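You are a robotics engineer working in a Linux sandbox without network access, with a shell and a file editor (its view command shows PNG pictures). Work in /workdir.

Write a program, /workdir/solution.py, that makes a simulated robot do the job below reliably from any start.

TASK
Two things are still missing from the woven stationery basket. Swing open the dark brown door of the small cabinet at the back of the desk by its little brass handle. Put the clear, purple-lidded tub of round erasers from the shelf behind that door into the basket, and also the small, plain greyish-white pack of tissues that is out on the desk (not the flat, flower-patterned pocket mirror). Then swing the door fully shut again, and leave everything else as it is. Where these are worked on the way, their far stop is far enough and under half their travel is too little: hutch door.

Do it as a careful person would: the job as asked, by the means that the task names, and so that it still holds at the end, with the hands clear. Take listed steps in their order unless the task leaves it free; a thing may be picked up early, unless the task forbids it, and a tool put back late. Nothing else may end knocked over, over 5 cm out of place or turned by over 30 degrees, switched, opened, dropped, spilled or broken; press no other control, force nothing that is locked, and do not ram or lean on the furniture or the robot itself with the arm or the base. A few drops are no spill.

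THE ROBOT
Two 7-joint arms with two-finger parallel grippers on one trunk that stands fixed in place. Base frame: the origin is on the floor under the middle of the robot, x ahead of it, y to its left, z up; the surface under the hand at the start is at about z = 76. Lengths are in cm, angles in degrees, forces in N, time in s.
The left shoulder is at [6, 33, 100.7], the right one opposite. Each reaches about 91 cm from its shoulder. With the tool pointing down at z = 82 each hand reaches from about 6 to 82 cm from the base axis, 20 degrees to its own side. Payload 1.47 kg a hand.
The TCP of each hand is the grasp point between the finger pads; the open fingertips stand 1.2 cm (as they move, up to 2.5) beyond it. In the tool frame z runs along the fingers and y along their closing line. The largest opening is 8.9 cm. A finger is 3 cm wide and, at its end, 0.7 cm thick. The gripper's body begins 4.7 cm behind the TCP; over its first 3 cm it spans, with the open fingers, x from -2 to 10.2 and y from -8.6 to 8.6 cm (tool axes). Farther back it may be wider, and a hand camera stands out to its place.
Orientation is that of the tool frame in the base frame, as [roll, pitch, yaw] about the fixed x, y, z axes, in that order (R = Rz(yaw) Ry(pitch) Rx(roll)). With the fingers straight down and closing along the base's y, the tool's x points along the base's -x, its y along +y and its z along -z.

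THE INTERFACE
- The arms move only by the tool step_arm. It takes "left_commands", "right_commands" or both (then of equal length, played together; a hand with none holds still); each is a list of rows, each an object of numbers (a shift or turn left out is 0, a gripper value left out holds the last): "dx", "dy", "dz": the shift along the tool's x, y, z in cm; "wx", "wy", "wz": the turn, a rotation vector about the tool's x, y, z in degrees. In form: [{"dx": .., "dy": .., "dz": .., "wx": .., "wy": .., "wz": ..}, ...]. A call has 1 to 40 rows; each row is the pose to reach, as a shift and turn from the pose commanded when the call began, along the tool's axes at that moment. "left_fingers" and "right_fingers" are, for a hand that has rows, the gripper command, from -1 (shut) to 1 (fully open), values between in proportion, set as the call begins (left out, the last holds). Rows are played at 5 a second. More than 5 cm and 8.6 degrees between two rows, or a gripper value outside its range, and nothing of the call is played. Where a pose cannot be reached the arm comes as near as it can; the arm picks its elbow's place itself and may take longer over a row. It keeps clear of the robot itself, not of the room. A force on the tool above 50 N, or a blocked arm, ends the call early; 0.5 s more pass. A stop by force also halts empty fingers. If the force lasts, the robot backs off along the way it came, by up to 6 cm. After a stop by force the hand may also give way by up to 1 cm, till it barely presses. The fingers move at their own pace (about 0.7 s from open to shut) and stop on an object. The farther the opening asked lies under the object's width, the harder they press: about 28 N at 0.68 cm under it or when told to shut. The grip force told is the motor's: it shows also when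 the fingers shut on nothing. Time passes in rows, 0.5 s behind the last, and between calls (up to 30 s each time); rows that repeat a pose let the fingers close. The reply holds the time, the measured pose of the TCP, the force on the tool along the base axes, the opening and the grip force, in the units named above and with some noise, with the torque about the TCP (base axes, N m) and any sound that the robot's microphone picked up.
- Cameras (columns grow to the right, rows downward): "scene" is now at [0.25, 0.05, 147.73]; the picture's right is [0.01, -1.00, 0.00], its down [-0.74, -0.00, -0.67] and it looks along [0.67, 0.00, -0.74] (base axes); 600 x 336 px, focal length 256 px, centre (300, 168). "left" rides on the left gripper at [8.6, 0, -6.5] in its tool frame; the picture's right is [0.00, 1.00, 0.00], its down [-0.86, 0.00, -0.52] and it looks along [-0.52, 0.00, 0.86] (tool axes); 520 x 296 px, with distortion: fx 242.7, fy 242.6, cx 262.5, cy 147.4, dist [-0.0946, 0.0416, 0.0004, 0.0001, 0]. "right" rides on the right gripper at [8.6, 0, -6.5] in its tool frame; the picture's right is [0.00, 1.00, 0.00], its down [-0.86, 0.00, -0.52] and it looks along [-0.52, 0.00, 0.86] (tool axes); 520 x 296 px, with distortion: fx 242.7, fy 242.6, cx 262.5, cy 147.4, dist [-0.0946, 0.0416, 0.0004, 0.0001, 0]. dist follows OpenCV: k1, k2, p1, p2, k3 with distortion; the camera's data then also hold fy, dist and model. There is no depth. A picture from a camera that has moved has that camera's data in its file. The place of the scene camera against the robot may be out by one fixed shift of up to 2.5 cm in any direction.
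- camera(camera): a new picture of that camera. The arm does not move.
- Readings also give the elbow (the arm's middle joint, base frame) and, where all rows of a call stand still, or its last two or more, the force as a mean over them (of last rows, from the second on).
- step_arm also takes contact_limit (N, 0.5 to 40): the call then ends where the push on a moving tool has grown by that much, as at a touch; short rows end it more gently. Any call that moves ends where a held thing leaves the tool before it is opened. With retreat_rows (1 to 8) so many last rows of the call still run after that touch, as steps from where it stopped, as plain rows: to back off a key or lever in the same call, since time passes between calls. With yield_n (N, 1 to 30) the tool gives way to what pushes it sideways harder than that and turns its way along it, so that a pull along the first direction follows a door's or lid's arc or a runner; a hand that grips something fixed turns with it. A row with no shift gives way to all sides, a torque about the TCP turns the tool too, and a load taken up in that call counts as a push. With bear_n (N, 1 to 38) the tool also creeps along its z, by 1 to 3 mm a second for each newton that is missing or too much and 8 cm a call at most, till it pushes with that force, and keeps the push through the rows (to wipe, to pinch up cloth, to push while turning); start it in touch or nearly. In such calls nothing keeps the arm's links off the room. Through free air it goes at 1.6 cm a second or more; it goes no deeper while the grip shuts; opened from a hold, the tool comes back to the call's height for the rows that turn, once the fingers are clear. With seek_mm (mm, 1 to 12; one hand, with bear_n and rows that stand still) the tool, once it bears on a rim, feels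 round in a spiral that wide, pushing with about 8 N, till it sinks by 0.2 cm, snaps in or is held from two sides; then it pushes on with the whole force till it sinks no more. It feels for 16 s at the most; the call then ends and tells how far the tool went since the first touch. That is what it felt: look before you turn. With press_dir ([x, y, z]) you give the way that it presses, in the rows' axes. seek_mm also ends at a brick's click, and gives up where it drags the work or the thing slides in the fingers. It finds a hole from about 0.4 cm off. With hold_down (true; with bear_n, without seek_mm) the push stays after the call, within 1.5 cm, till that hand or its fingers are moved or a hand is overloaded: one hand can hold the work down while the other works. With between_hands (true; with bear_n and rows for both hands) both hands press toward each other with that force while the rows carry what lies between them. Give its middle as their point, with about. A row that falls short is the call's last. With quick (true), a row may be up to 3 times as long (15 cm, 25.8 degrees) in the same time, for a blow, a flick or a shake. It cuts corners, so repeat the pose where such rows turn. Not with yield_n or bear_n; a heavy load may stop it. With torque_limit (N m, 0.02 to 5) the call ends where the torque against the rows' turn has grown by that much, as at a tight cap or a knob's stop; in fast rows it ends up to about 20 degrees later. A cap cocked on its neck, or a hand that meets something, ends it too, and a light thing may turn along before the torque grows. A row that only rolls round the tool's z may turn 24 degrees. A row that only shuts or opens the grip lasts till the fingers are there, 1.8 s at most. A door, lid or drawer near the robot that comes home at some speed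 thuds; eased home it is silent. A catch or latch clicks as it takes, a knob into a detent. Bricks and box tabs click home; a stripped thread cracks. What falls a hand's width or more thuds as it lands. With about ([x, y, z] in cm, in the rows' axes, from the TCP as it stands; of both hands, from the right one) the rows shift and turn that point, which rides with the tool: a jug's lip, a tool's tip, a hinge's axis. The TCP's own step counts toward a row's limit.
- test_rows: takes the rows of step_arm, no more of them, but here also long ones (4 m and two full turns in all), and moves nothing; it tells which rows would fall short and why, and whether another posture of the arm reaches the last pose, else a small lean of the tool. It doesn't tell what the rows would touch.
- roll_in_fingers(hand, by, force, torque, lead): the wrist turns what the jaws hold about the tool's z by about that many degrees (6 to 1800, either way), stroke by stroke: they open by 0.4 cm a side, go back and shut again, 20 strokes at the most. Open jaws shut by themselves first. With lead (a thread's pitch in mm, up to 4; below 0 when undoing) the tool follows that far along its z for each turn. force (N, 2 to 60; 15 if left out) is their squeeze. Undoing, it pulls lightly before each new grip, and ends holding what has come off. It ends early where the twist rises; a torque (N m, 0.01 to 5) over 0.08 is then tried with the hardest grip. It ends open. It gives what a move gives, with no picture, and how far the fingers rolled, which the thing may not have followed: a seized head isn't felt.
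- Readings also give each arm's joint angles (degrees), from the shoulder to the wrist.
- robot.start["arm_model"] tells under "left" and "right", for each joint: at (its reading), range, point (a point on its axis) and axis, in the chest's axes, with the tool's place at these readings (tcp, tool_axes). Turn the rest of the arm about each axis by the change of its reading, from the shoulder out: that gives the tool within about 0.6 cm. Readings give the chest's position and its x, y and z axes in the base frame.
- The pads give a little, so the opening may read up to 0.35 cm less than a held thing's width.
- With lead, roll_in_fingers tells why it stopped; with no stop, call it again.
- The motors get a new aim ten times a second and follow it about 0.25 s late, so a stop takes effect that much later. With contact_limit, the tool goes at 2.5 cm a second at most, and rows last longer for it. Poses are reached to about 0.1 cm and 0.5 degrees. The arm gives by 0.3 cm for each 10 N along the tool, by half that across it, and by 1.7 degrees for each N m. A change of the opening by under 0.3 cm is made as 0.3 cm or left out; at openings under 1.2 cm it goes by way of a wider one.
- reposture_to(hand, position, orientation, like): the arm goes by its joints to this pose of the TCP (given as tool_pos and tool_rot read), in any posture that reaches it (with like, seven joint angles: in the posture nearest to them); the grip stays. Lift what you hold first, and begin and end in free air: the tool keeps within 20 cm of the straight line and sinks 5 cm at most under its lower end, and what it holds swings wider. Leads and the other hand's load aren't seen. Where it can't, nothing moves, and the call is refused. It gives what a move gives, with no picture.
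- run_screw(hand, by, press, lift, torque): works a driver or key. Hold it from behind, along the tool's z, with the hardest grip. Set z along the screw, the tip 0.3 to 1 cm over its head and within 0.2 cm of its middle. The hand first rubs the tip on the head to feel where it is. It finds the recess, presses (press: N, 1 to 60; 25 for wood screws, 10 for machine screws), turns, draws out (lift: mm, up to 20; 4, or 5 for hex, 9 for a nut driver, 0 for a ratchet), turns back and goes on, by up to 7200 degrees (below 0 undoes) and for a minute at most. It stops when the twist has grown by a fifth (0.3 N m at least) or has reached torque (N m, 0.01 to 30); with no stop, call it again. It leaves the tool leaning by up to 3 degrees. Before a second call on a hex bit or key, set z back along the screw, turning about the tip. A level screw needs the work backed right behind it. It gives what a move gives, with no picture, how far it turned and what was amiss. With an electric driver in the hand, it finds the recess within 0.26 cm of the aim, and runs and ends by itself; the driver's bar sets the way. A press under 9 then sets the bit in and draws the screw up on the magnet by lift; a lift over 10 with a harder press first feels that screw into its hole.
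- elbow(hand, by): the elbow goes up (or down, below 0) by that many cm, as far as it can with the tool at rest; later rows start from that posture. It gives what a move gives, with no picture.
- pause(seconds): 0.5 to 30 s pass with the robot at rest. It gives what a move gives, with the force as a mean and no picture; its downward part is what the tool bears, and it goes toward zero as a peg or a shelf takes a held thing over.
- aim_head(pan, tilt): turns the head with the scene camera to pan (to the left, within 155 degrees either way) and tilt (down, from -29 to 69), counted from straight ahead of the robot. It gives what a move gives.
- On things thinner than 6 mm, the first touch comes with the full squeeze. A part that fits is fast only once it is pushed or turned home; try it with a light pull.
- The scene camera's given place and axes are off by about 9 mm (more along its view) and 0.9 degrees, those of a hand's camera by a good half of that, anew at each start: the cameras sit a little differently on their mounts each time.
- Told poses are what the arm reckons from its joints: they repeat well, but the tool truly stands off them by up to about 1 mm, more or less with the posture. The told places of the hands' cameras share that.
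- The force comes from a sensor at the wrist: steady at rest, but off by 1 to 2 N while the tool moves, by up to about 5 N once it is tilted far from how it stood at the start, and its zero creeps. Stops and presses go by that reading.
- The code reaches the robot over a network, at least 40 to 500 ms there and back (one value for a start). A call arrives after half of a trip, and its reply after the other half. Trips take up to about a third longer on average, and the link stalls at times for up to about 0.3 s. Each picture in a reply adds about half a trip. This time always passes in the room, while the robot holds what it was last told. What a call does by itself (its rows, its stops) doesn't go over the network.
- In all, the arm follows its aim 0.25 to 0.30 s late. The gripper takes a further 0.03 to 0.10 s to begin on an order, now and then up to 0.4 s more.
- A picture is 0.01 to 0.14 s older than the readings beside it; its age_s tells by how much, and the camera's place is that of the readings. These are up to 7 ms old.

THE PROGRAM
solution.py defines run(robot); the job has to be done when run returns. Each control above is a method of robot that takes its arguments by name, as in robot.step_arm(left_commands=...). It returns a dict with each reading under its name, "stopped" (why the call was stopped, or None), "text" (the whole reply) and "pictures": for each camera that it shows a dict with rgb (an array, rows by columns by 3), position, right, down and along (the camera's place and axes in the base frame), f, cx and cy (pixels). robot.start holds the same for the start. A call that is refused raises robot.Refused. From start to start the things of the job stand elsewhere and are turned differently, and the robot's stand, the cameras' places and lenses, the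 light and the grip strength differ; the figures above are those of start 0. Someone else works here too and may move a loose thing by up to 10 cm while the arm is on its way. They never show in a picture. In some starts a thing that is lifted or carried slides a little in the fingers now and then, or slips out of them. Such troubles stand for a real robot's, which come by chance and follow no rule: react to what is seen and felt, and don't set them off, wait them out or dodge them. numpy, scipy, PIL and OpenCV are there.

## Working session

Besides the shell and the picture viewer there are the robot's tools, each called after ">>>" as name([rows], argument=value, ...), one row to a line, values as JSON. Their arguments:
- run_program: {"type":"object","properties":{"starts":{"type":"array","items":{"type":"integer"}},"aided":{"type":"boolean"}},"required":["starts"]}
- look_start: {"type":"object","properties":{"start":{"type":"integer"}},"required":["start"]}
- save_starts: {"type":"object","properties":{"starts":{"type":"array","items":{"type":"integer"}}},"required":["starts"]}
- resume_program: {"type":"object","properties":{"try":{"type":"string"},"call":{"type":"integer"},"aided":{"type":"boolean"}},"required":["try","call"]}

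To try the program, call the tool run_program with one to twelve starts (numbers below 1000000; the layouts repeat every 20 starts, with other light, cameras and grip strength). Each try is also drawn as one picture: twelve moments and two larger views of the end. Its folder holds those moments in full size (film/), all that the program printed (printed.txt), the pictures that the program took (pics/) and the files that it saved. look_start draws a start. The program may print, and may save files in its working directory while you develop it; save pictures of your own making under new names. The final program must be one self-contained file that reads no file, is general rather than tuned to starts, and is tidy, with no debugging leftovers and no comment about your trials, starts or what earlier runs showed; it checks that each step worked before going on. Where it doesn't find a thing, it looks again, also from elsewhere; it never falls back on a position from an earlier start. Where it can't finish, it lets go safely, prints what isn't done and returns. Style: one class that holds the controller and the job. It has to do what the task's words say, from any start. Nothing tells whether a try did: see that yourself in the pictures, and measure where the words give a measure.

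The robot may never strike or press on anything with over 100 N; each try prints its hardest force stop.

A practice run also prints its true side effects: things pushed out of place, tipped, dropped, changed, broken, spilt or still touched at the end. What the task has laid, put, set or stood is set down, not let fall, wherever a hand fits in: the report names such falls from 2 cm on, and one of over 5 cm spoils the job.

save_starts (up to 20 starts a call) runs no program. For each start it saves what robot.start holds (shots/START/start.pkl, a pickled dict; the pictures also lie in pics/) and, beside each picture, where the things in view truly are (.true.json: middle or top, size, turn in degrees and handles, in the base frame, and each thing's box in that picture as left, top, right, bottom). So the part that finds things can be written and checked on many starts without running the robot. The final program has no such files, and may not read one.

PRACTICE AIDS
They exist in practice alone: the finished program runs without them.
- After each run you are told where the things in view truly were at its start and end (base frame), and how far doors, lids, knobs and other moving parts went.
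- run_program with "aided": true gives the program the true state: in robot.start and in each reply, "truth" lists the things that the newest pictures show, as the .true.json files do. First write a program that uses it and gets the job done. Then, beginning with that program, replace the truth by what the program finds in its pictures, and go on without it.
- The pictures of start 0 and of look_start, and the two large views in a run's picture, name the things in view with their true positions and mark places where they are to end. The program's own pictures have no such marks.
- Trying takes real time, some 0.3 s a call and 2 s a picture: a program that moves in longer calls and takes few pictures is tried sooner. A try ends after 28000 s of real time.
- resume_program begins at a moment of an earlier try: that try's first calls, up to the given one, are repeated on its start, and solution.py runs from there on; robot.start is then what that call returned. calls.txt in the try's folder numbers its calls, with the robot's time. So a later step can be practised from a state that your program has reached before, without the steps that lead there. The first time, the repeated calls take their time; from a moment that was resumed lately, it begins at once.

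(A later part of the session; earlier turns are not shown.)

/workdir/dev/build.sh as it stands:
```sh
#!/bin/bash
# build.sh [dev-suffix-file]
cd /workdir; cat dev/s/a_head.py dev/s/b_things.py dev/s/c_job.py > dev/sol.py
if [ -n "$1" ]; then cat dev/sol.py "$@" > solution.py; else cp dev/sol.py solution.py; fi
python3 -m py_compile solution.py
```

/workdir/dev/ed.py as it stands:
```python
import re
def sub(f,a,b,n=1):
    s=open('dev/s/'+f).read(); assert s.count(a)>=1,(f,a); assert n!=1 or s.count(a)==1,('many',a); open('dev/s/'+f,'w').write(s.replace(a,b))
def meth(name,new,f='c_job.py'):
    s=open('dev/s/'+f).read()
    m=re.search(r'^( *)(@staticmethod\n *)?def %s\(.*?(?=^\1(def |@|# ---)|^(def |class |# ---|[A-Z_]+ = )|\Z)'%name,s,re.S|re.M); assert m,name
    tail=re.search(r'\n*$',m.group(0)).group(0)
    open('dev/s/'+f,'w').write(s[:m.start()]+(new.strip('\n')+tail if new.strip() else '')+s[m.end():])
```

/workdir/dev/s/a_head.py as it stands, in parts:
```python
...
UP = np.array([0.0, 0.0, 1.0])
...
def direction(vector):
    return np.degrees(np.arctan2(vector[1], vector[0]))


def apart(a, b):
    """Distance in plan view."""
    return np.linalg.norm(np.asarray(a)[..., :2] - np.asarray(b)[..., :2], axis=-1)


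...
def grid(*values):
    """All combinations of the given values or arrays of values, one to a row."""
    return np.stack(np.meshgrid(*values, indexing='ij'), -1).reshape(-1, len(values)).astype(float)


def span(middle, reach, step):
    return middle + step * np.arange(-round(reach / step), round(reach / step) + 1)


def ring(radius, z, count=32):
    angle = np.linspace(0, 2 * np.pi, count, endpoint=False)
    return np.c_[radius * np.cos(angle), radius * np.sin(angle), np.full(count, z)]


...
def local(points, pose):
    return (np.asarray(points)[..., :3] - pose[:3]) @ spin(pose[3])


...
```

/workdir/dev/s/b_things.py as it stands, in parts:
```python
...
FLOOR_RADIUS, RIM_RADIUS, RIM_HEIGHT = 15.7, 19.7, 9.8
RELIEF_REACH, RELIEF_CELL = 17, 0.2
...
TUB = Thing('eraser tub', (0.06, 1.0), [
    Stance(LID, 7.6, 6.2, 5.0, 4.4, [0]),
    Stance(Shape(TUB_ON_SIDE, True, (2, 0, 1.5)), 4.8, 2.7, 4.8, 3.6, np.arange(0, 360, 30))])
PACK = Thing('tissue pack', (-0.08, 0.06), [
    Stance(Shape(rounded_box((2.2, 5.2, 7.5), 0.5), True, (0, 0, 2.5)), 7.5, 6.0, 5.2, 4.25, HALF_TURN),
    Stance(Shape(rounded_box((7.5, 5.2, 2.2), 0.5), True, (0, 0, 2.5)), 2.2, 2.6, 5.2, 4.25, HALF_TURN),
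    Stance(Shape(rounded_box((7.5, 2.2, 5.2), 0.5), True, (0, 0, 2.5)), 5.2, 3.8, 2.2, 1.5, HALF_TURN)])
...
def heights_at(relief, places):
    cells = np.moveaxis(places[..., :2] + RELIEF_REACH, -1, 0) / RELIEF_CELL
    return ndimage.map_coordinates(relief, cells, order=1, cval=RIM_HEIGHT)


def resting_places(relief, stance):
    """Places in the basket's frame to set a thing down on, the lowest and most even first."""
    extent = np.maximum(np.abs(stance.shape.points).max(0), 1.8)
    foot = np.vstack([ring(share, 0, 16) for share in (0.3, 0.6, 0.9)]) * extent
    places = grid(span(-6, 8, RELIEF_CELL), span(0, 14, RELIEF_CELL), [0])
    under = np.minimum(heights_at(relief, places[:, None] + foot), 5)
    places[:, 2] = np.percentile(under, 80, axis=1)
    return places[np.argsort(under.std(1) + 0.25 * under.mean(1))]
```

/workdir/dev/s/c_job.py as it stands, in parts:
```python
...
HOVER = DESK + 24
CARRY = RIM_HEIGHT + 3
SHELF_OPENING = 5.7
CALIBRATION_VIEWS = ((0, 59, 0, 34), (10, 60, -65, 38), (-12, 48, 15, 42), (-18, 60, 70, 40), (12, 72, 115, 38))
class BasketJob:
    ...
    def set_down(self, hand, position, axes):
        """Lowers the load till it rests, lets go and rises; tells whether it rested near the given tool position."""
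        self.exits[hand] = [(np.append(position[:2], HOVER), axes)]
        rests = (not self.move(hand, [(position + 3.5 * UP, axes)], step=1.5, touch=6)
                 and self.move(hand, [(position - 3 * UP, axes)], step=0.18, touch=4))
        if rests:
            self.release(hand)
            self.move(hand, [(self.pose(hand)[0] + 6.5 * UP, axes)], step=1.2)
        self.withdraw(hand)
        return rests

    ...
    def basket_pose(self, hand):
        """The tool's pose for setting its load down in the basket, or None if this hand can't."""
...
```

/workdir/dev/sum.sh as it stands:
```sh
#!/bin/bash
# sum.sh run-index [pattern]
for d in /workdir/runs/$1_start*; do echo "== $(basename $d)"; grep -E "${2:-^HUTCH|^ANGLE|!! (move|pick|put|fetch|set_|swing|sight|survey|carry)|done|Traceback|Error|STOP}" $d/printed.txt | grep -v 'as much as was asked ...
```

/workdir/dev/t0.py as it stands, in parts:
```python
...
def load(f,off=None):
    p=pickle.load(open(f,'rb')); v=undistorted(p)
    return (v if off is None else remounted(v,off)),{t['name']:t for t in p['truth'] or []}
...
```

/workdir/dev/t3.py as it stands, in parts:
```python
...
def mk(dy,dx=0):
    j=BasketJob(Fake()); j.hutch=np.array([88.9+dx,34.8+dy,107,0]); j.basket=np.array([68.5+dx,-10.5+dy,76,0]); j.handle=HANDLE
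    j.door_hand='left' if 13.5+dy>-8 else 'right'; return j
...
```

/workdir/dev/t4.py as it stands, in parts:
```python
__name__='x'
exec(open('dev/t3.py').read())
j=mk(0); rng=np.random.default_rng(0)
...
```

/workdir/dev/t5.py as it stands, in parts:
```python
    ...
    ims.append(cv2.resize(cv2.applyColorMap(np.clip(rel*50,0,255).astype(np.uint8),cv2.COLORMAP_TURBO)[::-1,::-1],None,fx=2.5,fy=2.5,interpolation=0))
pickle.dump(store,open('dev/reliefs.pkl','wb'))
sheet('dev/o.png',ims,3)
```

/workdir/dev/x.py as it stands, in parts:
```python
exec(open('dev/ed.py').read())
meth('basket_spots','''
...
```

View /workdir/dev/o.png

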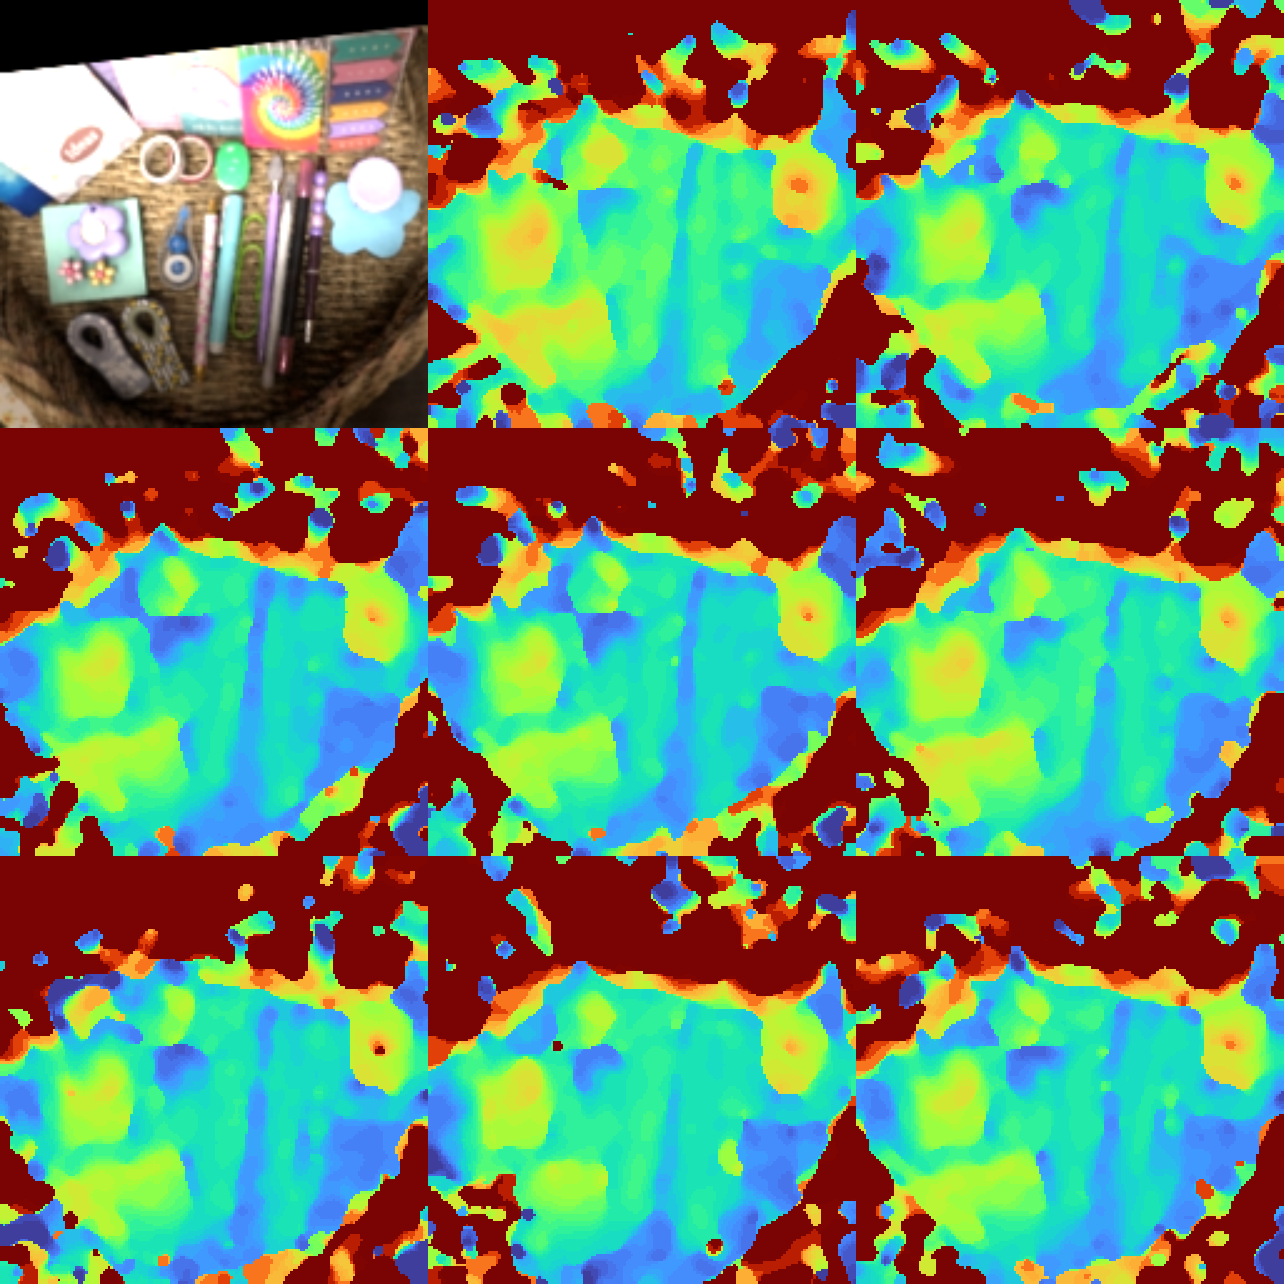

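```bash
cd /workdir; cat dev/t3.py | head -40; cat > dev/t6.py <<'EOF'
exec(open('dev/t3.py').read().split('#MAIN')[0])
store=pickle.load(open('dev/reliefs.pkl','rb'))
for E,W,R in ((1.8,.25,0),(2.5,.25,0),(2.5,.2,0.0),(2.5,.25,.015),(2.8,.2,0.01)):
    def resting_places(relief, stance):
        extent = np.maximum(np.abs(stance.shape.points).max(0), E)
        foot = np.vstack([ring(share, 0, 16) for share in (0.3, 0.6, 0.9)]) * extent
        places = grid(span(-6, 8, RELIEF_CELL), span(0, 14, RELIEF_CELL), [0])
        under = np.minimum(heights_at(relief, places[:, None] + foot), 5)
        places[:, 2] = np.percentile(under, 80, axis=1)
        return places[np.argsort(under.std(1) + W * under.mean(1)+R*apart(places,(0,0)))]
    print(E,W,R)
    for run,(rel,b) in store.items():
        dy=round((b[1]+10.5)/5)*5; j=mk(dy); j.basket=b; j.relief=rel; j.door_angle=97; out=[]
        for th in (TUB,PACK):
            j.loads['right']=ld_=th.stances[0]; p,a=j.basket_pose('right'); s=local(p,b); j.stowed.append(s+(ld_.height-ld_.hang)*UP)
            out.append((np.round(p[:2]-(68.3,dy-10.55),1).tolist(),round(direction(a[:,0]))))
        print('  ',run,out)
EOF
python3 dev/t6.py
```

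```text
exec(open('dev/t0.py').read())
np.set_printoptions(precision=1)
class Fake:
    Refused=ValueError
    def __init__(s): s.start=pickle.load(open('shots/0/start.pkl','rb'))
    def test_rows(s,**k): return {'text':''}
def mk(dy,dx=0):
    j=BasketJob(Fake()); j.hutch=np.array([88.9+dx,34.8+dy,107,0]); j.basket=np.array([68.5+dx,-10.5+dy,76,0]); j.handle=HANDLE
    j.door_hand='left' if 13.5+dy>-8 else 'right'; return j
def setq(j,h,q):
    p,R=forward(j.chains[h],q)[:2]; j.state[h+'_joint angles']=q; j.state[h+'_tool_pos']=p; j.state[h+'_tool_rot']=Rotation.from_matrix(R).as_euler('xyz',degrees=True)
def sweep(j,h,a,b):
    path=np.linspace(a,b,30); return min(j.gripper_clearance([forward(j.chains[h],q)[:2] for q in path],8.9),j.arm_clearance(h,path))
def parkq(j,h): return posture(j.chains[h],j.shoulder(h)+(22,13*SIDE[h],15),tool(30*SIDE[h],90,90*SIDE[h]))
if __name__=='__main__':
  for dy in (10,5,0,-10,-20,-30):
    j=mk(dy)
    for h in {'right',j.door_hand}:
        side=SIDE[h]; q0=parkq(j,h); target=placed((-5,10 if h=='left' else -5,2),j.basket)[0]; out=[]
        for yaw,pitch,roll,distance in CALIBRATION_VIEWS:
            axes=tool(direction(target-j.shoulder(h))+side*yaw,pitch,side*roll); p=target-axes@(CAMERA_PLACE+distance*CAMERA_AXIS); q=posture(j.chains[h],p,axes)
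            if q is None: out.append('None'); continue
            out.append('%s c%.0f'%(q[3:].round().astype(int),sweep(j,h,q0,q))); q0=q
        print(dy,h[0],*out)
    h=j.door_hand; axes=spin(-35)@j.door_way()[0][1]; aside=placed((0,-DOOR_WIDTH/2,5),j.hutch)[0]-axes@(CAMERA_PLACE+42*CAMERA_AXIS); q0=parkq(j,h); out=[]
    for p,R in ((aside,axes),j.door_way()[0]):
        q=posture(j.chains[h],p,R); out.append('None' if q is None else '%s c%.0f'%(q.round().astype(int),sweep(j,h,q0,q))); q0=q if q is not None else q0
    j.door_angle=j.open_angle(); q=posture(j.chains[h],*j.door_way()[0]); print('   door',*out,q.round(),sweep(j,h,parkq(j,h),q).round(1))
10 r [117   0  29   0] c14 [127  -1  31  67] c13 [132  20  24 -42] c12 [130  10  34 -88] c11 [112 -11  50 -82] c10
10 l [120   0  28   0] c14 [130  -1  31  67] c13 [135  20  24 -42] c12 [133   9  34 -87] c11 [115 -11  50 -81] c11
   door [-40  13   0 110  89  91 147] c14 [  2 -13   0 140 156  39 109] c16 [-65.  14.   0. 113.  78. 106. 142.] 12.8
5 r [121   0  28   0] c14 [131  -1  31  67] c13 [136  20  24 -42] c13 [134   9  34 -87] c11 [116 -11  50 -81] c11
5 l [116   0  29   0] c14 [126  -1  31  67] c13 [131  20  24 -42] c12 [130  10  34 -88] c10 [111 -11  50 -82] c10
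   door [-36  13   0 110  89  91 147] c14 [  6 -12   0 138 157  39 108] c16 [-62.   6.   0. 123.  79. 103. 140.] 13.5
0 r [124   0  28   0] c14 [134  -1  31  66] c13 [138  19  25 -42] c13 [137   9  35 -86] c12 [119 -11  50 -80] c11
0 l [110   0  30   0] c14 [121  -2  31  68] c13 [127  20  23 -42] c11 [125  10  34 -88] c10 [105 -10  51 -83] c10
   door [-32  14   0 109  89  91 148] c14 [ 11  -9   0 136 159  38 107] c15 [-58.  -1.   0. 132.  81. 100. 139.] 13.5
-10 r [129   0  28   0] c14 [138   0  31  65] c13 [142  19  26 -41] c13 [140   9  35 -86] c13 [123 -12  50 -79] c12
-10 l [96  0 34  0] c14 [109  -2  33  69] c13 [116  20  24 -42] c12 [113  10  35 -89] c10 [ 91  -9  55 -85] c10
   door [-24  16   0 105  90  89 148] c14 [ 19  -3   0 129 162  37 105] c14 [-47. -17.   0. 147.  89.  92. 140.] 13.5
-20 r [129   0  28   0] c14 [138   0  31  65] c13 [143  19  26 -41] c13 [141   8  36 -85] c14 [124 -12  50 -79] c12
-20 l [75  0 41  0] c14 [93 -3 38 70] c13 [101  18  27 -40] c13 [ 98  10  39 -89] c12 [ 70  -8  61 -88] c12
   door [-15  20   0 100  92  87 150] c14 [ 27   5   0 120 164  36 103] c14 [-29. -31.   0. 159. 100.  77. 141.] 13.5
-30 r [127   0  28   0] c14 [136   0  31  66] c13 [141  19  25 -41] c13 [139   9  35 -86] c14 [122 -11  50 -79] c12
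   door [  54   16    0  106  -91   88 -148] c10 [  22  -10    0  137 -148   42 -115] c10 [  76.   37.    0.   80.  -81.  107. -152.] 2.6
1.8 0.25 0
   019_start21 [([-6.7, -12.2], -120), ([-13.5, -2.2], 10)]
   019_start22 [([-6.5, -11.5], -120), ([-13.7, -1.7], 10)]
   019_start26 [([-6.7, -11.8], -120), ([-13.3, -2.2], 10)]
   019_start27 [([-6.1, -11.7], -120), ([-13.3, -2.1], 10)]
   019_start28 [([-6.3, -11.3], -120), ([-13.1, -2.3], 10)]
   019_start34 [([-6.4, -12.2], -120), ([0.4, -7.2], 180)]
   019_start36 [([-6.2, -12.1], -120), ([0.8, -7.1], 180)]
   019_start38 [([-6.1, -11.7], -120), ([-13.3, -2.3], -170)]
2.5 0.25 0
   019_start21 [([-6.7, -12.2], -120), ([-13.5, -2.6], 10)]
   019_start22 [([-6.5, -11.5], -120), ([-13.5, -1.9], 10)]
   019_start26 [([-6.7, -11.8], -120), ([-13.3, -2.6], 10)]
   019_start27 [([-6.1, -11.7], -120), ([-1.7, -6.7], 10)]
   019_start28 [([-6.3, -11.3], -120), ([-13.1, -2.7], 10)]
   019_start34 [([-6.4, -12.2], -120), ([-0.6, -6.8], 180)]
   019_start36 [([-6.2, -12.1], -120), ([0.4, -6.7], -170)]
   019_start38 [([-6.1, -11.7], -120), ([1.7, -8.5], 180)]
2.5 0.2 0.0
   019_start21 [([-6.7, -12.2], -120), ([-0.1, -8.0], 170)]
   019_start22 [([-6.5, -11.5], -120), ([0.3, -7.7], 170)]
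   019_start26 [([-6.7, -11.8], -120), ([-13.3, -2.6], 10)]
   019_start27 [([-6.1, -11.7], -120), ([-1.7, -6.7], 10)]
   019_start28 [([-6.3, -11.3], -120), ([-13.1, -2.7], 10)]
   019_start34 [([-6.4, -12.2], -120), ([-0.6, -6.8], 180)]
   019_start36 [([-6.2, -12.1], -120), ([0.4, -6.7], -170)]
   019_start38 [([-6.1, -11.7], -120), ([1.7, -8.5], 180)]
2.5 0.25 0.015
   019_start21 [([-6.5, -12.0], -120), ([-1.5, -0.9], 0)]
   019_start22 [([-6.5, -11.5], -120), ([-2.3, -0.3], 0)]
   019_start26 [([-6.7, -11.8], -120), ([-2.1, -0.8], 180)]
   019_start27 [([-6.1, -11.7], -120), ([-1.7, -6.7], 10)]
   019_start28 [([-6.3, -11.3], -120), ([-2.3, -0.1], 180)]
   019_start34 [([-6.2, -12.0], -120), ([-0.6, -6.8], 180)]
   019_start36 [([-6.2, -11.9], -120), ([0.4, -6.3], -170)]
   019_start38 [([-6.1, -11.7], -120), ([-2.7, -0.3], 180)]
2.8 0.2 0.01
   019_start21 [([-6.7, -12.0], -120), ([-2.5, -0.4], 0)]
   019_start22 [([-6.7, -11.5], -120), ([-2.5, -0.1], 0)]
   019_start26 [([-6.9, -12.0], -120), ([-3.1, -0.4], 180)]
   019_start27 [([-1.7, -6.9], 180), ([-3.7, 1.7], 180)]
   019_start28 [([-2.5, -0.1], 180), ([1.5, -8.1], 170)]
   019_start34 [([-6.2, -12.0], -120), ([-0.4, -7.0], 180)]
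   019_start36 [([-6.4, -11.9], -120), ([0.2, -6.3], -170)]
   019_start38 [([-6.1, -11.5], -120), ([-3.1, -0.1], 180)]
```

```bash
cd /workdir; python3 - <<'EOF'
exec(open('dev/ed.py').read())
sub('b_things.py',"places = grid(span(-6, 8, RELIEF_CELL), span(0, 14, RELIEF_CELL), [0])","places = grid(span(-4, 6, RELIEF_CELL), span(0, 14, RELIEF_CELL), [0])")
sub('b_things.py',".max(0), 1.8)",".max(0), 2.2)")
sub('c_job.py',"CARRY = RIM_HEIGHT + 3\n","CARRY = RIM_HEIGHT + 4.5\n")
sub('c_job.py',"(position + 3.5 * UP, axes)], step=1.5, touch=6)","(position + 4.2 * UP, axes)], step=1.5, touch=6)")
sub('c_job.py',"[(position - 3 * UP, axes)], step=0.18, touch=4)","[(position - 2.8 * UP, axes)], step=0.18, touch=4)")
s=open('dev/t6.py').read()
s=s.replace("for E,W,R in ((1.8,.25,0),(2.5,.25,0),(2.5,.2,0.0),(2.5,.25,.015),(2.8,.2,0.01)):","for E,W,R in ((0,0,0),):").replace("def resting_places","def unused")
open('dev/t6.py','w').write(s)
EOF
dev/build.sh dev/w.py; python3 dev/t6.py | tail -8
```

```text
   019_start21 [([-6.7, -12.2], -120), ([0.7, -7.4], 170)]
   019_start22 [([-6.5, -11.5], -120), ([0.1, -7.7], 170)]
   019_start26 [([-6.7, -11.8], -120), ([0.5, -7.2], 180)]
   019_start27 [([-6.1, -11.7], -120), ([1.1, -7.3], 170)]
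   019_start28 [([-6.3, -11.3], -120), ([-0.5, -7.5], 180)]
   019_start34 [([-6.4, -12.2], -120), ([-0.2, -7.4], 180)]
   019_start36 [([-6.2, -12.1], -120), ([0.6, -6.7], -170)]
   019_start38 [([-6.1, -11.7], -120), ([1.1, -8.1], 180)]
```

>>> run_program(starts=[40,43,44,45,49,50,51,52,53,55,57,59], aided=true)

```text
start 40: the program ran to its end; ended at 406 s after 176 calls; force stops 0; side effects: none; picture: runs/020_start40/film.png
truly, at the start (base frame, cm): hutch door middle [89.6, 21.0, 104.5], turned to 0.0 degrees (shut 0.0, open 100.0); woven basket middle [68.3, -10.6, 80.9], turned -90.0 degrees; mini tissue pack middle [35.7, 10.6, 79.7], turned -75.0 degrees
truly, at the end (base frame, cm): hutch door middle [89.6, 21.0, 104.5], turned to 0.0 degrees (shut 0.0, open 100.0); eraser tub middle [62.1, -22.6, 80.5], turned 135.0 degrees; woven basket middle [68.3, -10.6, 80.9], turned -90.0 degrees; mini tissue pack middle [68.1, -17.1, 81.8], turned 90.0 degrees
truly, parts that move: hutch door turns from 0 (shut) to 100 (open) degrees: 0 at the start, 0 to 98.9 on the way, 0 at the end; tomato gift tag turns from -40 (shut) to 40 (open) degrees: -0 at the start, -0 to -0 on the way, -0 at the end; tie-dye memo pad cover turns from 0 (shut) to 190 (open) degrees: -0 at the start, -0 to -0 on the way, -0 at the end; biscuit clip lever turns from 0 (shut) to 16 (open) degrees: -0 at the start, -0 to -0 on the way, -0 at the end; lemon print bag clip lever turns from 0 (shut) to 20 (open) degrees: -0 at the start, -0 to -0 on the way, -0 at the end; grey floral bag clip lever turns from 0 (shut) to 20 (open) degrees: -0 at the start, -0 to -0 on the way, -0 at the end; correction tape supply reel turns from 0 (shut) to 360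 (open) degrees: -0 at the start, -0 to -0 on the way, 0 at the end; blue pocket notebook cover turns from 0 (shut) to 175 (open) degrees: -0 at the start, -0 to -0 on the way, -0 at the end

start 43: the program ran to its end; ended at 361 s after 177 calls; force stops 0; side effects: none; picture: runs/020_start43/film.png
truly, at the start (base frame, cm): hutch door middle [89.6, 21.0, 104.5], turned to 0.0 degrees (shut 0.0, open 100.0); woven basket middle [68.3, -10.6, 80.9], turned -90.0 degrees; mini tissue pack middle [30.9, 11.7, 79.7], turned -103.0 degrees; grey floral bag clip lever middle [57.0, -3.2, 78.1], turned to -0.0 degrees (shut 0.0, open 20.0); lemon print bag clip lever middle [57.7, -6.8, 78.1], turned to -0.0 degrees (shut 0.0, open 20.0); grey floral bag clip middle [57.2, -3.0, 77.5], turned -55.0 degrees; lemon print bag clip middle [58.0, -6.7, 77.5], turned -69.0 degrees
truly, at the end (base frame, cm): hutch door middle [89.6, 21.0, 104.5], turned to 0.0 degrees (shut 0.0, open 100.0); eraser tub middle [61.8, -22.2, 80.5], turned 150.0 degrees; woven basket middle [68.3, -10.6, 80.9], turned -90.0 degrees; mini tissue pack middle [67.8, -18.5, 81.8], turned 90.0 degrees
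truly, parts that move: hutch door turns from 0 (shut) to 100 (open) degrees: 0 at the start, 0 to 98.6 on the way, 0 at the end; grey floral bag clip lever turns from 0 (shut) to 20 (open) degrees: -0 at the start, -0 to -0 on the way, -0 at the end; lemon print bag clip lever turns from 0 (shut) to 20 (open) degrees: -0 at the start, -0 to -0 on the way, -0 at the end; tomato gift tag turns from -40 (shut) to 40 (open) degrees: -0 at the start, -0 to -0 on the way, -0 at the end; biscuit clip lever turns from 0 (shut) to 16 (open) degrees: -0 at the start, -0 to -0 on the way, -0 at the end; correction tape supply reel turns from 0 (shut) to 360 (open) degrees: -0 at the start, -0 to -0 on the way, 0 at the end; blue pocket notebook cover turns from 0 (shut) to 175 (open) degrees: -0 at the start, -0 to -0 on the way, -0 at the end; rainbow pocket notebook cover turns from 0 (shut) to 175 (open) degrees: -0 at the start, -0 to -0 on the way, -0 at the end

start 44: the program ran to its end; ended at 388 s after 186 calls; force stops 0; side effects: none; picture: runs/020_start44/film.png
truly, at the start (base frame, cm): hutch door middle [89.6, 21.1, 104.5], turned to 0.0 degrees (shut 0.0, open 100.0); woven basket middle [68.3, -10.5, 80.9], turned -90.0 degrees; mini tissue pack middle [38.2, 8.8, 79.7], turned 109.0 degrees
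truly, at the end (base frame, cm): hutch door middle [89.6, 21.1, 104.5], turned to 0.0 degrees (shut 0.0, open 100.0); eraser tub middle [61.6, -21.5, 80.5], turned 117.0 degrees; woven basket middle [68.3, -10.5, 80.9], turned -90.0 degrees; mini tissue pack middle [70.0, -18.0, 81.9], turned -100.0 degrees
truly, parts that move: hutch door turns from 0 (shut) to 100 (open) degrees: 0 at the start, 0 to 98.6 on the way, 0 at the end; tomato gift tag turns from -40 (shut) to 40 (open) degrees: -0 at the start, -0 to -0 on the way, -0 at the end; tie-dye memo pad cover turns from 0 (shut) to 190 (open) degrees: -0 at the start, -0 to -0 on the way, -0 at the end; biscuit clip lever turns from 0 (shut) to 16 (open) degrees: -0 at the start, -0 to -0 on the way, -0 at the end; lemon print bag clip lever turns from 0 (shut) to 20 (open) degrees: -0 at the start, -0 to -0 on the way, -0 at the end; grey floral bag clip lever turns from 0 (shut) to 20 (open) degrees: -0 at the start, -0 to -0 on the way, -0 at the end; correction tape supply reel turns from 0 (shut) to 360 (open) degrees: -0 at the start, -0 to -0 on the way, 0 at the end; blue pocket notebook cover turns from 0 (shut) to 175 (open) degrees: -0 at the start, -0 to -0 on the way, -0 at the end

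start 45: the program ran to its end; ended at 350 s after 173 calls; force stops 0; side effects: none; picture: runs/020_start45/film.png
truly, at the start (base frame, cm): hutch door middle [89.6, 26.0, 104.5], turned to 0.0 degrees (shut 0.0, open 100.0); woven basket middle [68.3, -5.6, 80.9], turned -90.0 degrees; mini tissue pack middle [36.2, 14.0, 79.7], turned -48.0 degrees
truly, at the end (base frame, cm): hutch door middle [89.6, 26.0, 104.5], turned to 0.0 degrees (shut 0.0, open 100.0); eraser tub middle [61.8, -17.5, 80.5], turned 117.0 degrees; woven basket middle [68.3, -5.6, 80.9], turned -90.0 degrees; mini tissue pack middle [67.9, -12.4, 81.8], turned 90.0 degrees
truly, parts that move: hutch door turns from 0 (shut) to 100 (open) degrees: 0 at the start, 0 to 98.3 on the way, 0 at the end; tomato gift tag turns from -40 (shut) to 40 (open) degrees: -0 at the start, -0 to -0 on the way, -0 at the end; lemon print bag clip lever turns from 0 (shut) to 20 (open) degrees: -0 at the start, -0 to -0 on the way, -0 at the end; biscuit clip lever turns from 0 (shut) to 16 (open) degrees: -0 at the start, -0 to -0 on the way, -0 at the end; grey floral bag clip lever turns from 0 (shut) to 20 (open) degrees: -0 at the start, -0 to -0 on the way, -0 at the end; correction tape supply reel turns from 0 (shut) to 360 (open) degrees: -0 at the start, -0 to -0 on the way, -0 at the end; blue pocket notebook cover turns from 0 (shut) to 175 (open) degrees: -0 at the start, -0 to -0 on the way, -0 at the end; rainbow pocket notebook cover turns from 0 (shut) to 175 (open) degrees: -0 at the start, -0 to -0 on the way, -0 at the end

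start 49: the program ran to its end; ended at 350 s after 153 calls; force stops 0; side effects: none; picture: runs/020_start49/film.png
truly, at the start (base frame, cm): hutch door middle [89.6, -8.9, 104.5], turned to 0.0 degrees (shut 0.0, open 100.0); woven basket middle [68.3, -40.5, 80.9], turned -90.0 degrees; mini tissue pack middle [41.5, -20.3, 79.7], turned -159.0 degrees; cream note card middle [54.0, 9.0, 76.1], turned -90.0 degrees
truly, at the end (base frame, cm): hutch door middle [89.6, -8.9, 104.5], turned to 0.0 degrees (shut 0.0, open 100.0); eraser tub middle [61.6, -52.8, 80.5], turned 59.0 degrees; woven basket middle [68.3, -40.5, 80.9], turned -90.0 degrees; mini tissue pack middle [67.7, -48.4, 81.8], turned 90.0 degrees
truly, parts that move: hutch door turns from 0 (shut) to 100 (open) degrees: 0 at the start, 0 to 86.7 on the way, 0 at the end; tomato gift tag turns from -40 (shut) to 40 (open) degrees: -0 at the start, -0 to -0 on the way, -0 at the end; lemon print bag clip lever turns from 0 (shut) to 20 (open) degrees: -0 at the start, -0 to -0 on the way, -0 at the end; biscuit clip lever turns from 0 (shut) to 16 (open) degrees: -0 at the start, -0 to -0 on the way, -0 at the end; grey floral bag clip lever turns from 0 (shut) to 20 (open) degrees: -0 at the start, -0 to -0 on the way, -0 at the end; correction tape supply reel turns from 0 (shut) to 360 (open) degrees: -0 at the start, -0 to -0 on the way, 0 at the end; correction tape takeup reel turns from 0 (shut) to 360 (open) degrees: -0 at the start, -0 to -0 on the way, 0 at the end; blue pocket notebook cover turns from 0 (shut) to 175 (open) degrees: -0 at the start, -0 to -0 on the way, -0 at the end

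start 50: the program ran to its end; ended at 403 s after 170 calls; force stops 0; side effects: none; picture: runs/020_start50/film.png
truly, at the start (base frame, cm): hutch door middle [89.6, 21.1, 104.5], turned to 0.0 degrees (shut 0.0, open 100.0); woven basket middle [68.3, -10.5, 80.9], turned -90.0 degrees; mini tissue pack middle [36.0, 9.3, 79.7], turned -171.0 degrees
truly, at the end (base frame, cm): hutch door middle [89.6, 21.1, 104.5], turned to 0.0 degrees (shut 0.0, open 100.0); eraser tub middle [62.2, -22.7, 80.5], turned 149.0 degrees; woven basket middle [68.3, -10.5, 80.9], turned -90.0 degrees; mini tissue pack middle [68.2, -17.6, 81.8], turned -90.0 degrees
truly, parts that move: hutch door turns from 0 (shut) to 100 (open) degrees: 0 at the start, 0 to 98.5 on the way, 0 at the end; tomato gift tag turns from -40 (shut) to 40 (open) degrees: -0 at the start, -0 to -0 on the way, -0 at the end; biscuit clip lever turns from 0 (shut) to 16 (open) degrees: -0 at the start, -0 to -0 on the way, -0 at the end; lemon print bag clip lever turns from 0 (shut) to 20 (open) degrees: -0 at the start, -0 to -0 on the way, -0 at the end; grey floral bag clip lever turns from 0 (shut) to 20 (open) degrees: -0 at the start, -0 to -0 on the way, -0 at the end; correction tape supply reel turns from 0 (shut) to 360 (open) degrees: -0 at the start, -0 to -0 on the way, -0 at the end; blue pocket notebook cover turns from 0 (shut) to 175 (open) degrees: -0 at the start, -0 to -0 on the way, -0 at the end; rainbow pocket notebook cover turns from 0 (shut) to 175 (open) degrees: -0 at the start, -0 to -0 on the way, -0 at the end

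start 51: the program ran to its end; ended at 428 s after 174 calls; force stops 0; side effects: none; picture: runs/020_start51/film.png
truly, at the start (base frame, cm): hutch door middle [89.6, 21.0, 104.5], turned to 0.0 degrees (shut 0.0, open 100.0); woven basket middle [68.3, -10.6, 80.9], turned -90.0 degrees; mini tissue pack middle [30.4, 10.4, 79.7], turned 166.0 degrees
truly, at the end (base frame, cm): hutch door middle [89.6, 21.0, 104.5], turned to 0.0 degrees (shut 0.0, open 100.0); eraser tub middle [62.2, -23.0, 80.5], turned 133.0 degrees; woven basket middle [68.3, -10.6, 80.9], turned -90.0 degrees; mini tissue pack middle [68.3, -17.4, 81.8], turned -90.0 degrees
truly, parts that move: hutch door turns from 0 (shut) to 100 (open) degrees: 0 at the start, 0 to 98.5 on the way, 0 at the end; tomato gift tag turns from -40 (shut) to 40 (open) degrees: -0 at the start, -0 to -0 on the way, -0 at the end; lemon print bag clip lever turns from 0 (shut) to 20 (open) degrees: -0 at the start, -0 to -0 on the way, -0 at the end; biscuit clip lever turns from 0 (shut) to 16 (open) degrees: -0 at the start, -0 to -0 on the way, -0 at the end; grey floral bag clip lever turns from 0 (shut) to 20 (open) degrees: -0 at the start, -0 to -0 on the way, -0 at the end; correction tape supply reel turns from 0 (shut) to 360 (open) degrees: -0 at the start, -0 to -0 on the way, -0 at the end; blue pocket notebook cover turns from 0 (shut) to 175 (open) degrees: -0 at the start, -0 to -0 on the way, -0 at the end; rainbow pocket notebook cover turns from 0 (shut) to 175 (open) degrees: -0 at the start, -0 to -0 on the way, -0 at the end

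start 52: the program ran to its end; ended at 372 s after 174 calls; force stops 0; side effects: none; picture: runs/020_start52/film.png
truly, at the start (base frame, cm): hutch door middle [89.6, 11.1, 104.5], turned to 0.0 degrees (shut 0.0, open 100.0); woven basket middle [68.3, -20.5, 80.9], turned -90.0 degrees; mini tissue pack middle [39.3, 1.7, 79.7], turned -18.0 degrees
truly, at the end (base frame, cm): hutch door middle [89.6, 11.1, 104.5], turned to 0.0 degrees (shut 0.0, open 100.0); eraser tub middle [61.8, -32.3, 80.5], turned 118.0 degrees; woven basket middle [68.3, -20.5, 80.9], turned -90.0 degrees; mini tissue pack middle [68.5, -27.2, 81.8], turned 80.0 degrees
truly, parts that move: hutch door turns from 0 (shut) to 100 (open) degrees: 0 at the start, 0 to 98.6 on the way, 0 at the end; tomato gift tag turns from -40 (shut) to 40 (open) degrees: -0 at the start, -0 to -0 on the way, -0 at the end; biscuit clip lever turns from 0 (shut) to 16 (open) degrees: -0 at the start, -0 to -0 on the way, -0 at the end; lemon print bag clip lever turns from 0 (shut) to 20 (open) degrees: -0 at the start, -0 to -0 on the way, -0 at the end; grey floral bag clip lever turns from 0 (shut) to 20 (open) degrees: -0 at the start, -0 to -0 on the way, -0 at the end; correction tape supply reel turns from 0 (shut) to 360 (open) degrees: -0 at the start, -0 to -0 on the way, 0 at the end; blue pocket notebook cover turns from 0 (shut) to 175 (open) degrees: -0 at the start, -0 to -0 on the way, -0 at the end; rainbow pocket notebook cover turns from 0 (shut) to 175 (open) degrees: -0 at the start, -0 to -0 on the way, -0 at the end

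start 53: the program ran to its end; ended at 379 s after 169 calls; force stops 0; side effects: none; picture: runs/020_start53/film.png
truly, at the start (base frame, cm): hutch door middle [89.6, 21.0, 104.5], turned to 0.0 degrees (shut 0.0, open 100.0); woven basket middle [68.3, -10.6, 80.9], turned -90.0 degrees; mini tissue pack middle [44.7, 10.6, 79.7], turned 145.0 degrees; lemon print bag clip lever middle [57.7, -6.8, 78.1], turned to -0.0 degrees (shut 0.0, open 20.0); grey floral bag clip lever middle [57.0, -3.2, 78.1], turned to -0.0 degrees (shut 0.0, open 20.0)
truly, at the end (base frame, cm): hutch door middle [89.6, 21.0, 104.5], turned to 0.0 degrees (shut 0.0, open 100.0); eraser tub middle [62.2, -21.5, 80.5], turned 123.0 degrees; woven basket middle [68.3, -10.6, 80.9], turned -90.0 degrees; mini tissue pack middle [69.4, -17.4, 81.8], turned -90.0 degrees
truly, parts that move: hutch door turns from 0 (shut) to 100 (open) degrees: 0 at the start, 0 to 98.5 on the way, 0 at the end; lemon print bag clip lever turns from 0 (shut) to 20 (open) degrees: -0 at the start, -0 to -0 on the way, -0 at the end; grey floral bag clip lever turns from 0 (shut) to 20 (open) degrees: -0 at the start, -0 to -0 on the way, -0 at the end; tomato gift tag turns from -40 (shut) to 40 (open) degrees: -0 at the start, -0 to -0 on the way, -0 at the end; biscuit clip lever turns from 0 (shut) to 16 (open) degrees: -0 at the start, -0 to -0 on the way, -0 at the end; correction tape supply reel turns from 0 (shut) to 360 (open) degrees: -0 at the start, -0 to -0 on the way, 0 at the end; blue pocket notebook cover turns from 0 (shut) to 175 (open) degrees: -0 at the start, -0 to -0 on the way, -0 at the end; rainbow pocket notebook cover turns from 0 (shut) to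 175 (open) degrees: -0 at the start, -0 to -0 on the way, -0 at the end

start 55: the program ran to its end; ended at 410 s after 167 calls; force stops 0; side effects: none; picture: runs/020_start55/film.png
truly, at the start (base frame, cm): hutch door middle [89.6, 26.1, 104.5], turned to 0.0 degrees (shut 0.0, open 100.0); woven basket middle [68.3, -5.5, 80.9], turned -90.0 degrees; mini tissue pack middle [38.0, 16.6, 79.7], turned -177.0 degrees
truly, at the end (base frame, cm): hutch door middle [89.6, 26.1, 104.5], turned to 0.0 degrees (shut 0.0, open 100.0); eraser tub middle [62.4, -17.3, 80.5], turned 105.0 degrees; woven basket middle [68.3, -5.5, 80.9], turned -90.0 degrees; mini tissue pack middle [69.1, -12.6, 81.8], turned -90.0 degrees
truly, parts that move: hutch door turns from 0 (shut) to 100 (open) degrees: 0 at the start, 0 to 98.4 on the way, 0 at the end; tomato gift tag turns from -40 (shut) to 40 (open) degrees: -0 at the start, -0 to -0 on the way, -0 at the end; lemon print bag clip lever turns from 0 (shut) to 20 (open) degrees: -0 at the start, -0 to -0 on the way, -0 at the end; biscuit clip lever turns from 0 (shut) to 16 (open) degrees: -0 at the start, -0 to -0 on the way, -0 at the end; grey floral bag clip lever turns from 0 (shut) to 20 (open) degrees: -0 at the start, -0 to -0 on the way, -0 at the end; correction tape supply reel turns from 0 (shut) to 360 (open) degrees: -0 at the start, -0 to -0 on the way, 0 at the end; blue pocket notebook cover turns from 0 (shut) to 175 (open) degrees: -0 at the start, -0 to -0 on the way, -0 at the end; rainbow pocket notebook cover turns from 0 (shut) to 175 (open) degrees: -0 at the start, -0 to -0 on the way, -0 at the end

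start 57: the program ran to its end; ended at 394 s after 171 calls; force stops 0; side effects: none; picture: runs/020_start57/film.png
truly, at the start (base frame, cm): hutch door middle [89.6, 21.0, 104.5], turned to 0.0 degrees (shut 0.0, open 100.0); woven basket middle [68.3, -10.6, 80.9], turned -90.0 degrees; mini tissue pack middle [36.5, 10.7, 79.7], turned -28.0 degrees
truly, at the end (base frame, cm): hutch door middle [89.6, 21.0, 104.5], turned to 0.0 degrees (shut 0.0, open 100.0); eraser tub middle [61.6, -22.9, 80.5], turned 118.0 degrees; woven basket middle [68.3, -10.6, 80.9], turned -90.0 degrees; mini tissue pack middle [68.0, -17.2, 81.8], turned 90.0 degrees
truly, parts that move: hutch door turns from 0 (shut) to 100 (open) degrees: 0 at the start, 0 to 98.4 on the way, 0 at the end; tomato gift tag turns from -40 (shut) to 40 (open) degrees: -0 at the start, -0 to -0 on the way, -0 at the end; lemon print bag clip lever turns from 0 (shut) to 20 (open) degrees: -0 at the start, -0 to -0 on the way, -0 at the end; biscuit clip lever turns from 0 (shut) to 16 (open) degrees: -0 at the start, -0 to -0 on the way, -0 at the end; grey floral bag clip lever turns from 0 (shut) to 20 (open) degrees: -0 at the start, -0 to -0 on the way, -0 at the end; correction tape supply reel turns from 0 (shut) to 360 (open) degrees: -0 at the start, -0 to -0 on the way, -0 at the end; blue pocket notebook cover turns from 0 (shut) to 175 (open) degrees: -0 at the start, -0 to -0 on the way, -0 at the end; rainbow pocket notebook cover turns from 0 (shut) to 175 (open) degrees: -0 at the start, -0 to -0 on the way, -0 at the end

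start 59: the program ran to its end; ended at 351 s after 168 calls; force stops 0; side effects: none; picture: runs/020_start59/film.png
truly, at the start (base frame, cm): hutch door middle [89.6, 16.1, 104.5], turned to 0.0 degrees (shut 0.0, open 100.0); woven basket middle [68.3, -15.5, 80.9], turned -90.0 degrees; mini tissue pack middle [30.1, 3.9, 79.7], turned 172.0 degrees
truly, at the end (base frame, cm): hutch door middle [89.6, 16.1, 104.5], turned to 0.0 degrees (shut 0.0, open 100.0); eraser tub middle [62.0, -27.6, 80.5], turned 136.0 degrees; woven basket middle [68.3, -15.5, 80.9], turned -90.0 degrees; mini tissue pack middle [68.4, -22.3, 81.8], turned -100.0 degrees
truly, parts that move: hutch door turns from 0 (shut) to 100 (open) degrees: 0 at the start, 0 to 98.3 on the way, 0 at the end; tomato gift tag turns from -40 (shut) to 40 (open) degrees: -0 at the start, -0 to -0 on the way, -0 at the end; tie-dye memo pad cover turns from 0 (shut) to 190 (open) degrees: -0 at the start, -0 to -0 on the way, -0 at the end; biscuit clip lever turns from 0 (shut) to 16 (open) degrees: -0 at the start, -0 to -0 on the way, -0 at the end; lemon print bag clip lever turns from 0 (shut) to 20 (open) degrees: -0 at the start, -0 to -0 on the way, -0 at the end; grey floral bag clip lever turns from 0 (shut) to 20 (open) degrees: -0 at the start, -0 to -0 on the way, -0 at the end; correction tape supply reel turns from 0 (shut) to 360 (open) degrees: -0 at the start, -0 to -0 on the way, 0 at the end; blue pocket notebook cover turns from 0 (shut) to 175 (open) degrees: -0 at the start, -0 to -0 on the way, -0 at the end
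```

```bash
cd /workdir; dev/sum.sh 020 '^HUTCH|^ANGLE|^(Door|Eraser|Tissue|Giving)|done|Traceback|STOP|!!'; for d in runs/020_start*; do echo $d $(grep -c 'sight_on_desk(' $d/printed.txt) $(grep -c '  carry(' $d/printed.txt) $(grep -c '#pic' $d/printed.txt) $(grep 'STOP' $d/printed.txt | sed 's/.*\[ *\([0-9. -]*\)\] q.*in row \([0-9]*\).*/\2/' | tr '\n' ' '); done
```

```text
== 020_start40
HUTCH [89.09, 35.05, 107.19, 0.0] [-2.8, -21.07, -0.09] shift [-0.23, 0.22, -1.09]
96.3 0.7 -0.6 
All done.
== 020_start43
HUTCH [88.7, 35.04, 106.99, 0.0] [-2.8, -21.05, -0.01] shift [1.31, 1.78, -0.29]
96.6 99.1 1.9 -0.1 
All done.
== 020_start44
HUTCH [88.84, 35.16, 107.31, 0.0] [-2.8, -21.17, -0.42] shift [-0.29, 0.58, -0.42]
96.1 0.1 0.2 
All done.
== 020_start45
HUTCH [88.8, 40.03, 107.1, 0.0] [-2.8, -21.21, -0.28] shift [1.07, -0.32, -2.54]
96.2 98.6 98.3 2.0 -0.7 
All done.
== 020_start49
HUTCH [88.71, 4.82, 107.09, 0.0] [-2.8, -21.29, -0.23] shift [0.06, 1.5, -1.5]
84.7 0.6 0.0 
All done.
== 020_start50
HUTCH [88.88, 35.08, 107.26, 0.0] [-2.8, -21.03, -0.05] shift [-0.68, 1.05, -0.36]
96.5 0.2 -0.2 
All done.
== 020_start51
HUTCH [88.86, 34.83, 107.11, 0.0] [-2.8, -21.32, -0.22] shift [1.59, 0.23, -1.28]
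96.6 99.0 2.0 -1.2 
All done.
== 020_start52
HUTCH [88.85, 24.87, 107.06, 0.0] [-2.8, -20.91, -0.12] shift [1.95, -0.14, -3.18]
96.2 98.9 99.0 1.9 -1.2 
All done.
== 020_start53
HUTCH [88.71, 34.89, 107.16, 0.0] [-2.8, -21.03, -0.15] shift [1.5, -0.45, -3.41]
96.5 99.1 99.2 1.8 -1.5 
All done.
== 020_start55
HUTCH [88.97, 39.59, 107.08, 0.0] [-2.8, -21.01, 0.05] shift [0.88, -0.07, -1.17]
96.8 98.9 2.1 -1.2 
All done.
== 020_start57
HUTCH [88.69, 34.78, 107.17, 0.0] [-2.8, -21.03, -0.18] shift [-0.38, -0.81, 0.18]
97.1 0.0 -0.9 
All done.
== 020_start59
HUTCH [88.97, 29.9, 107.11, 0.0] [-2.8, -21.0, -0.05] shift [0.17, 0.91, -2.24]
96.6 98.6 98.5 1.1 -1.0 
All done.
runs/020_start40 5 4 32 26 27 22
runs/020_start43 4 3 32 26 27 25
runs/020_start44 5 4 32 23 26 23
runs/020_start45 4 3 32 24 27 21
runs/020_start49 4 3 26 26 26 24
runs/020_start50 4 3 31 25 26 24
runs/020_start51 4 3 31 26 26 25
runs/020_start52 4 3 31 24 27 17
runs/020_start53 4 3 31 26 15 21
runs/020_start55 4 3 31 24 11 20
runs/020_start57 4 3 31 22 27 25
runs/020_start59 4 3 31 27 27 23
```

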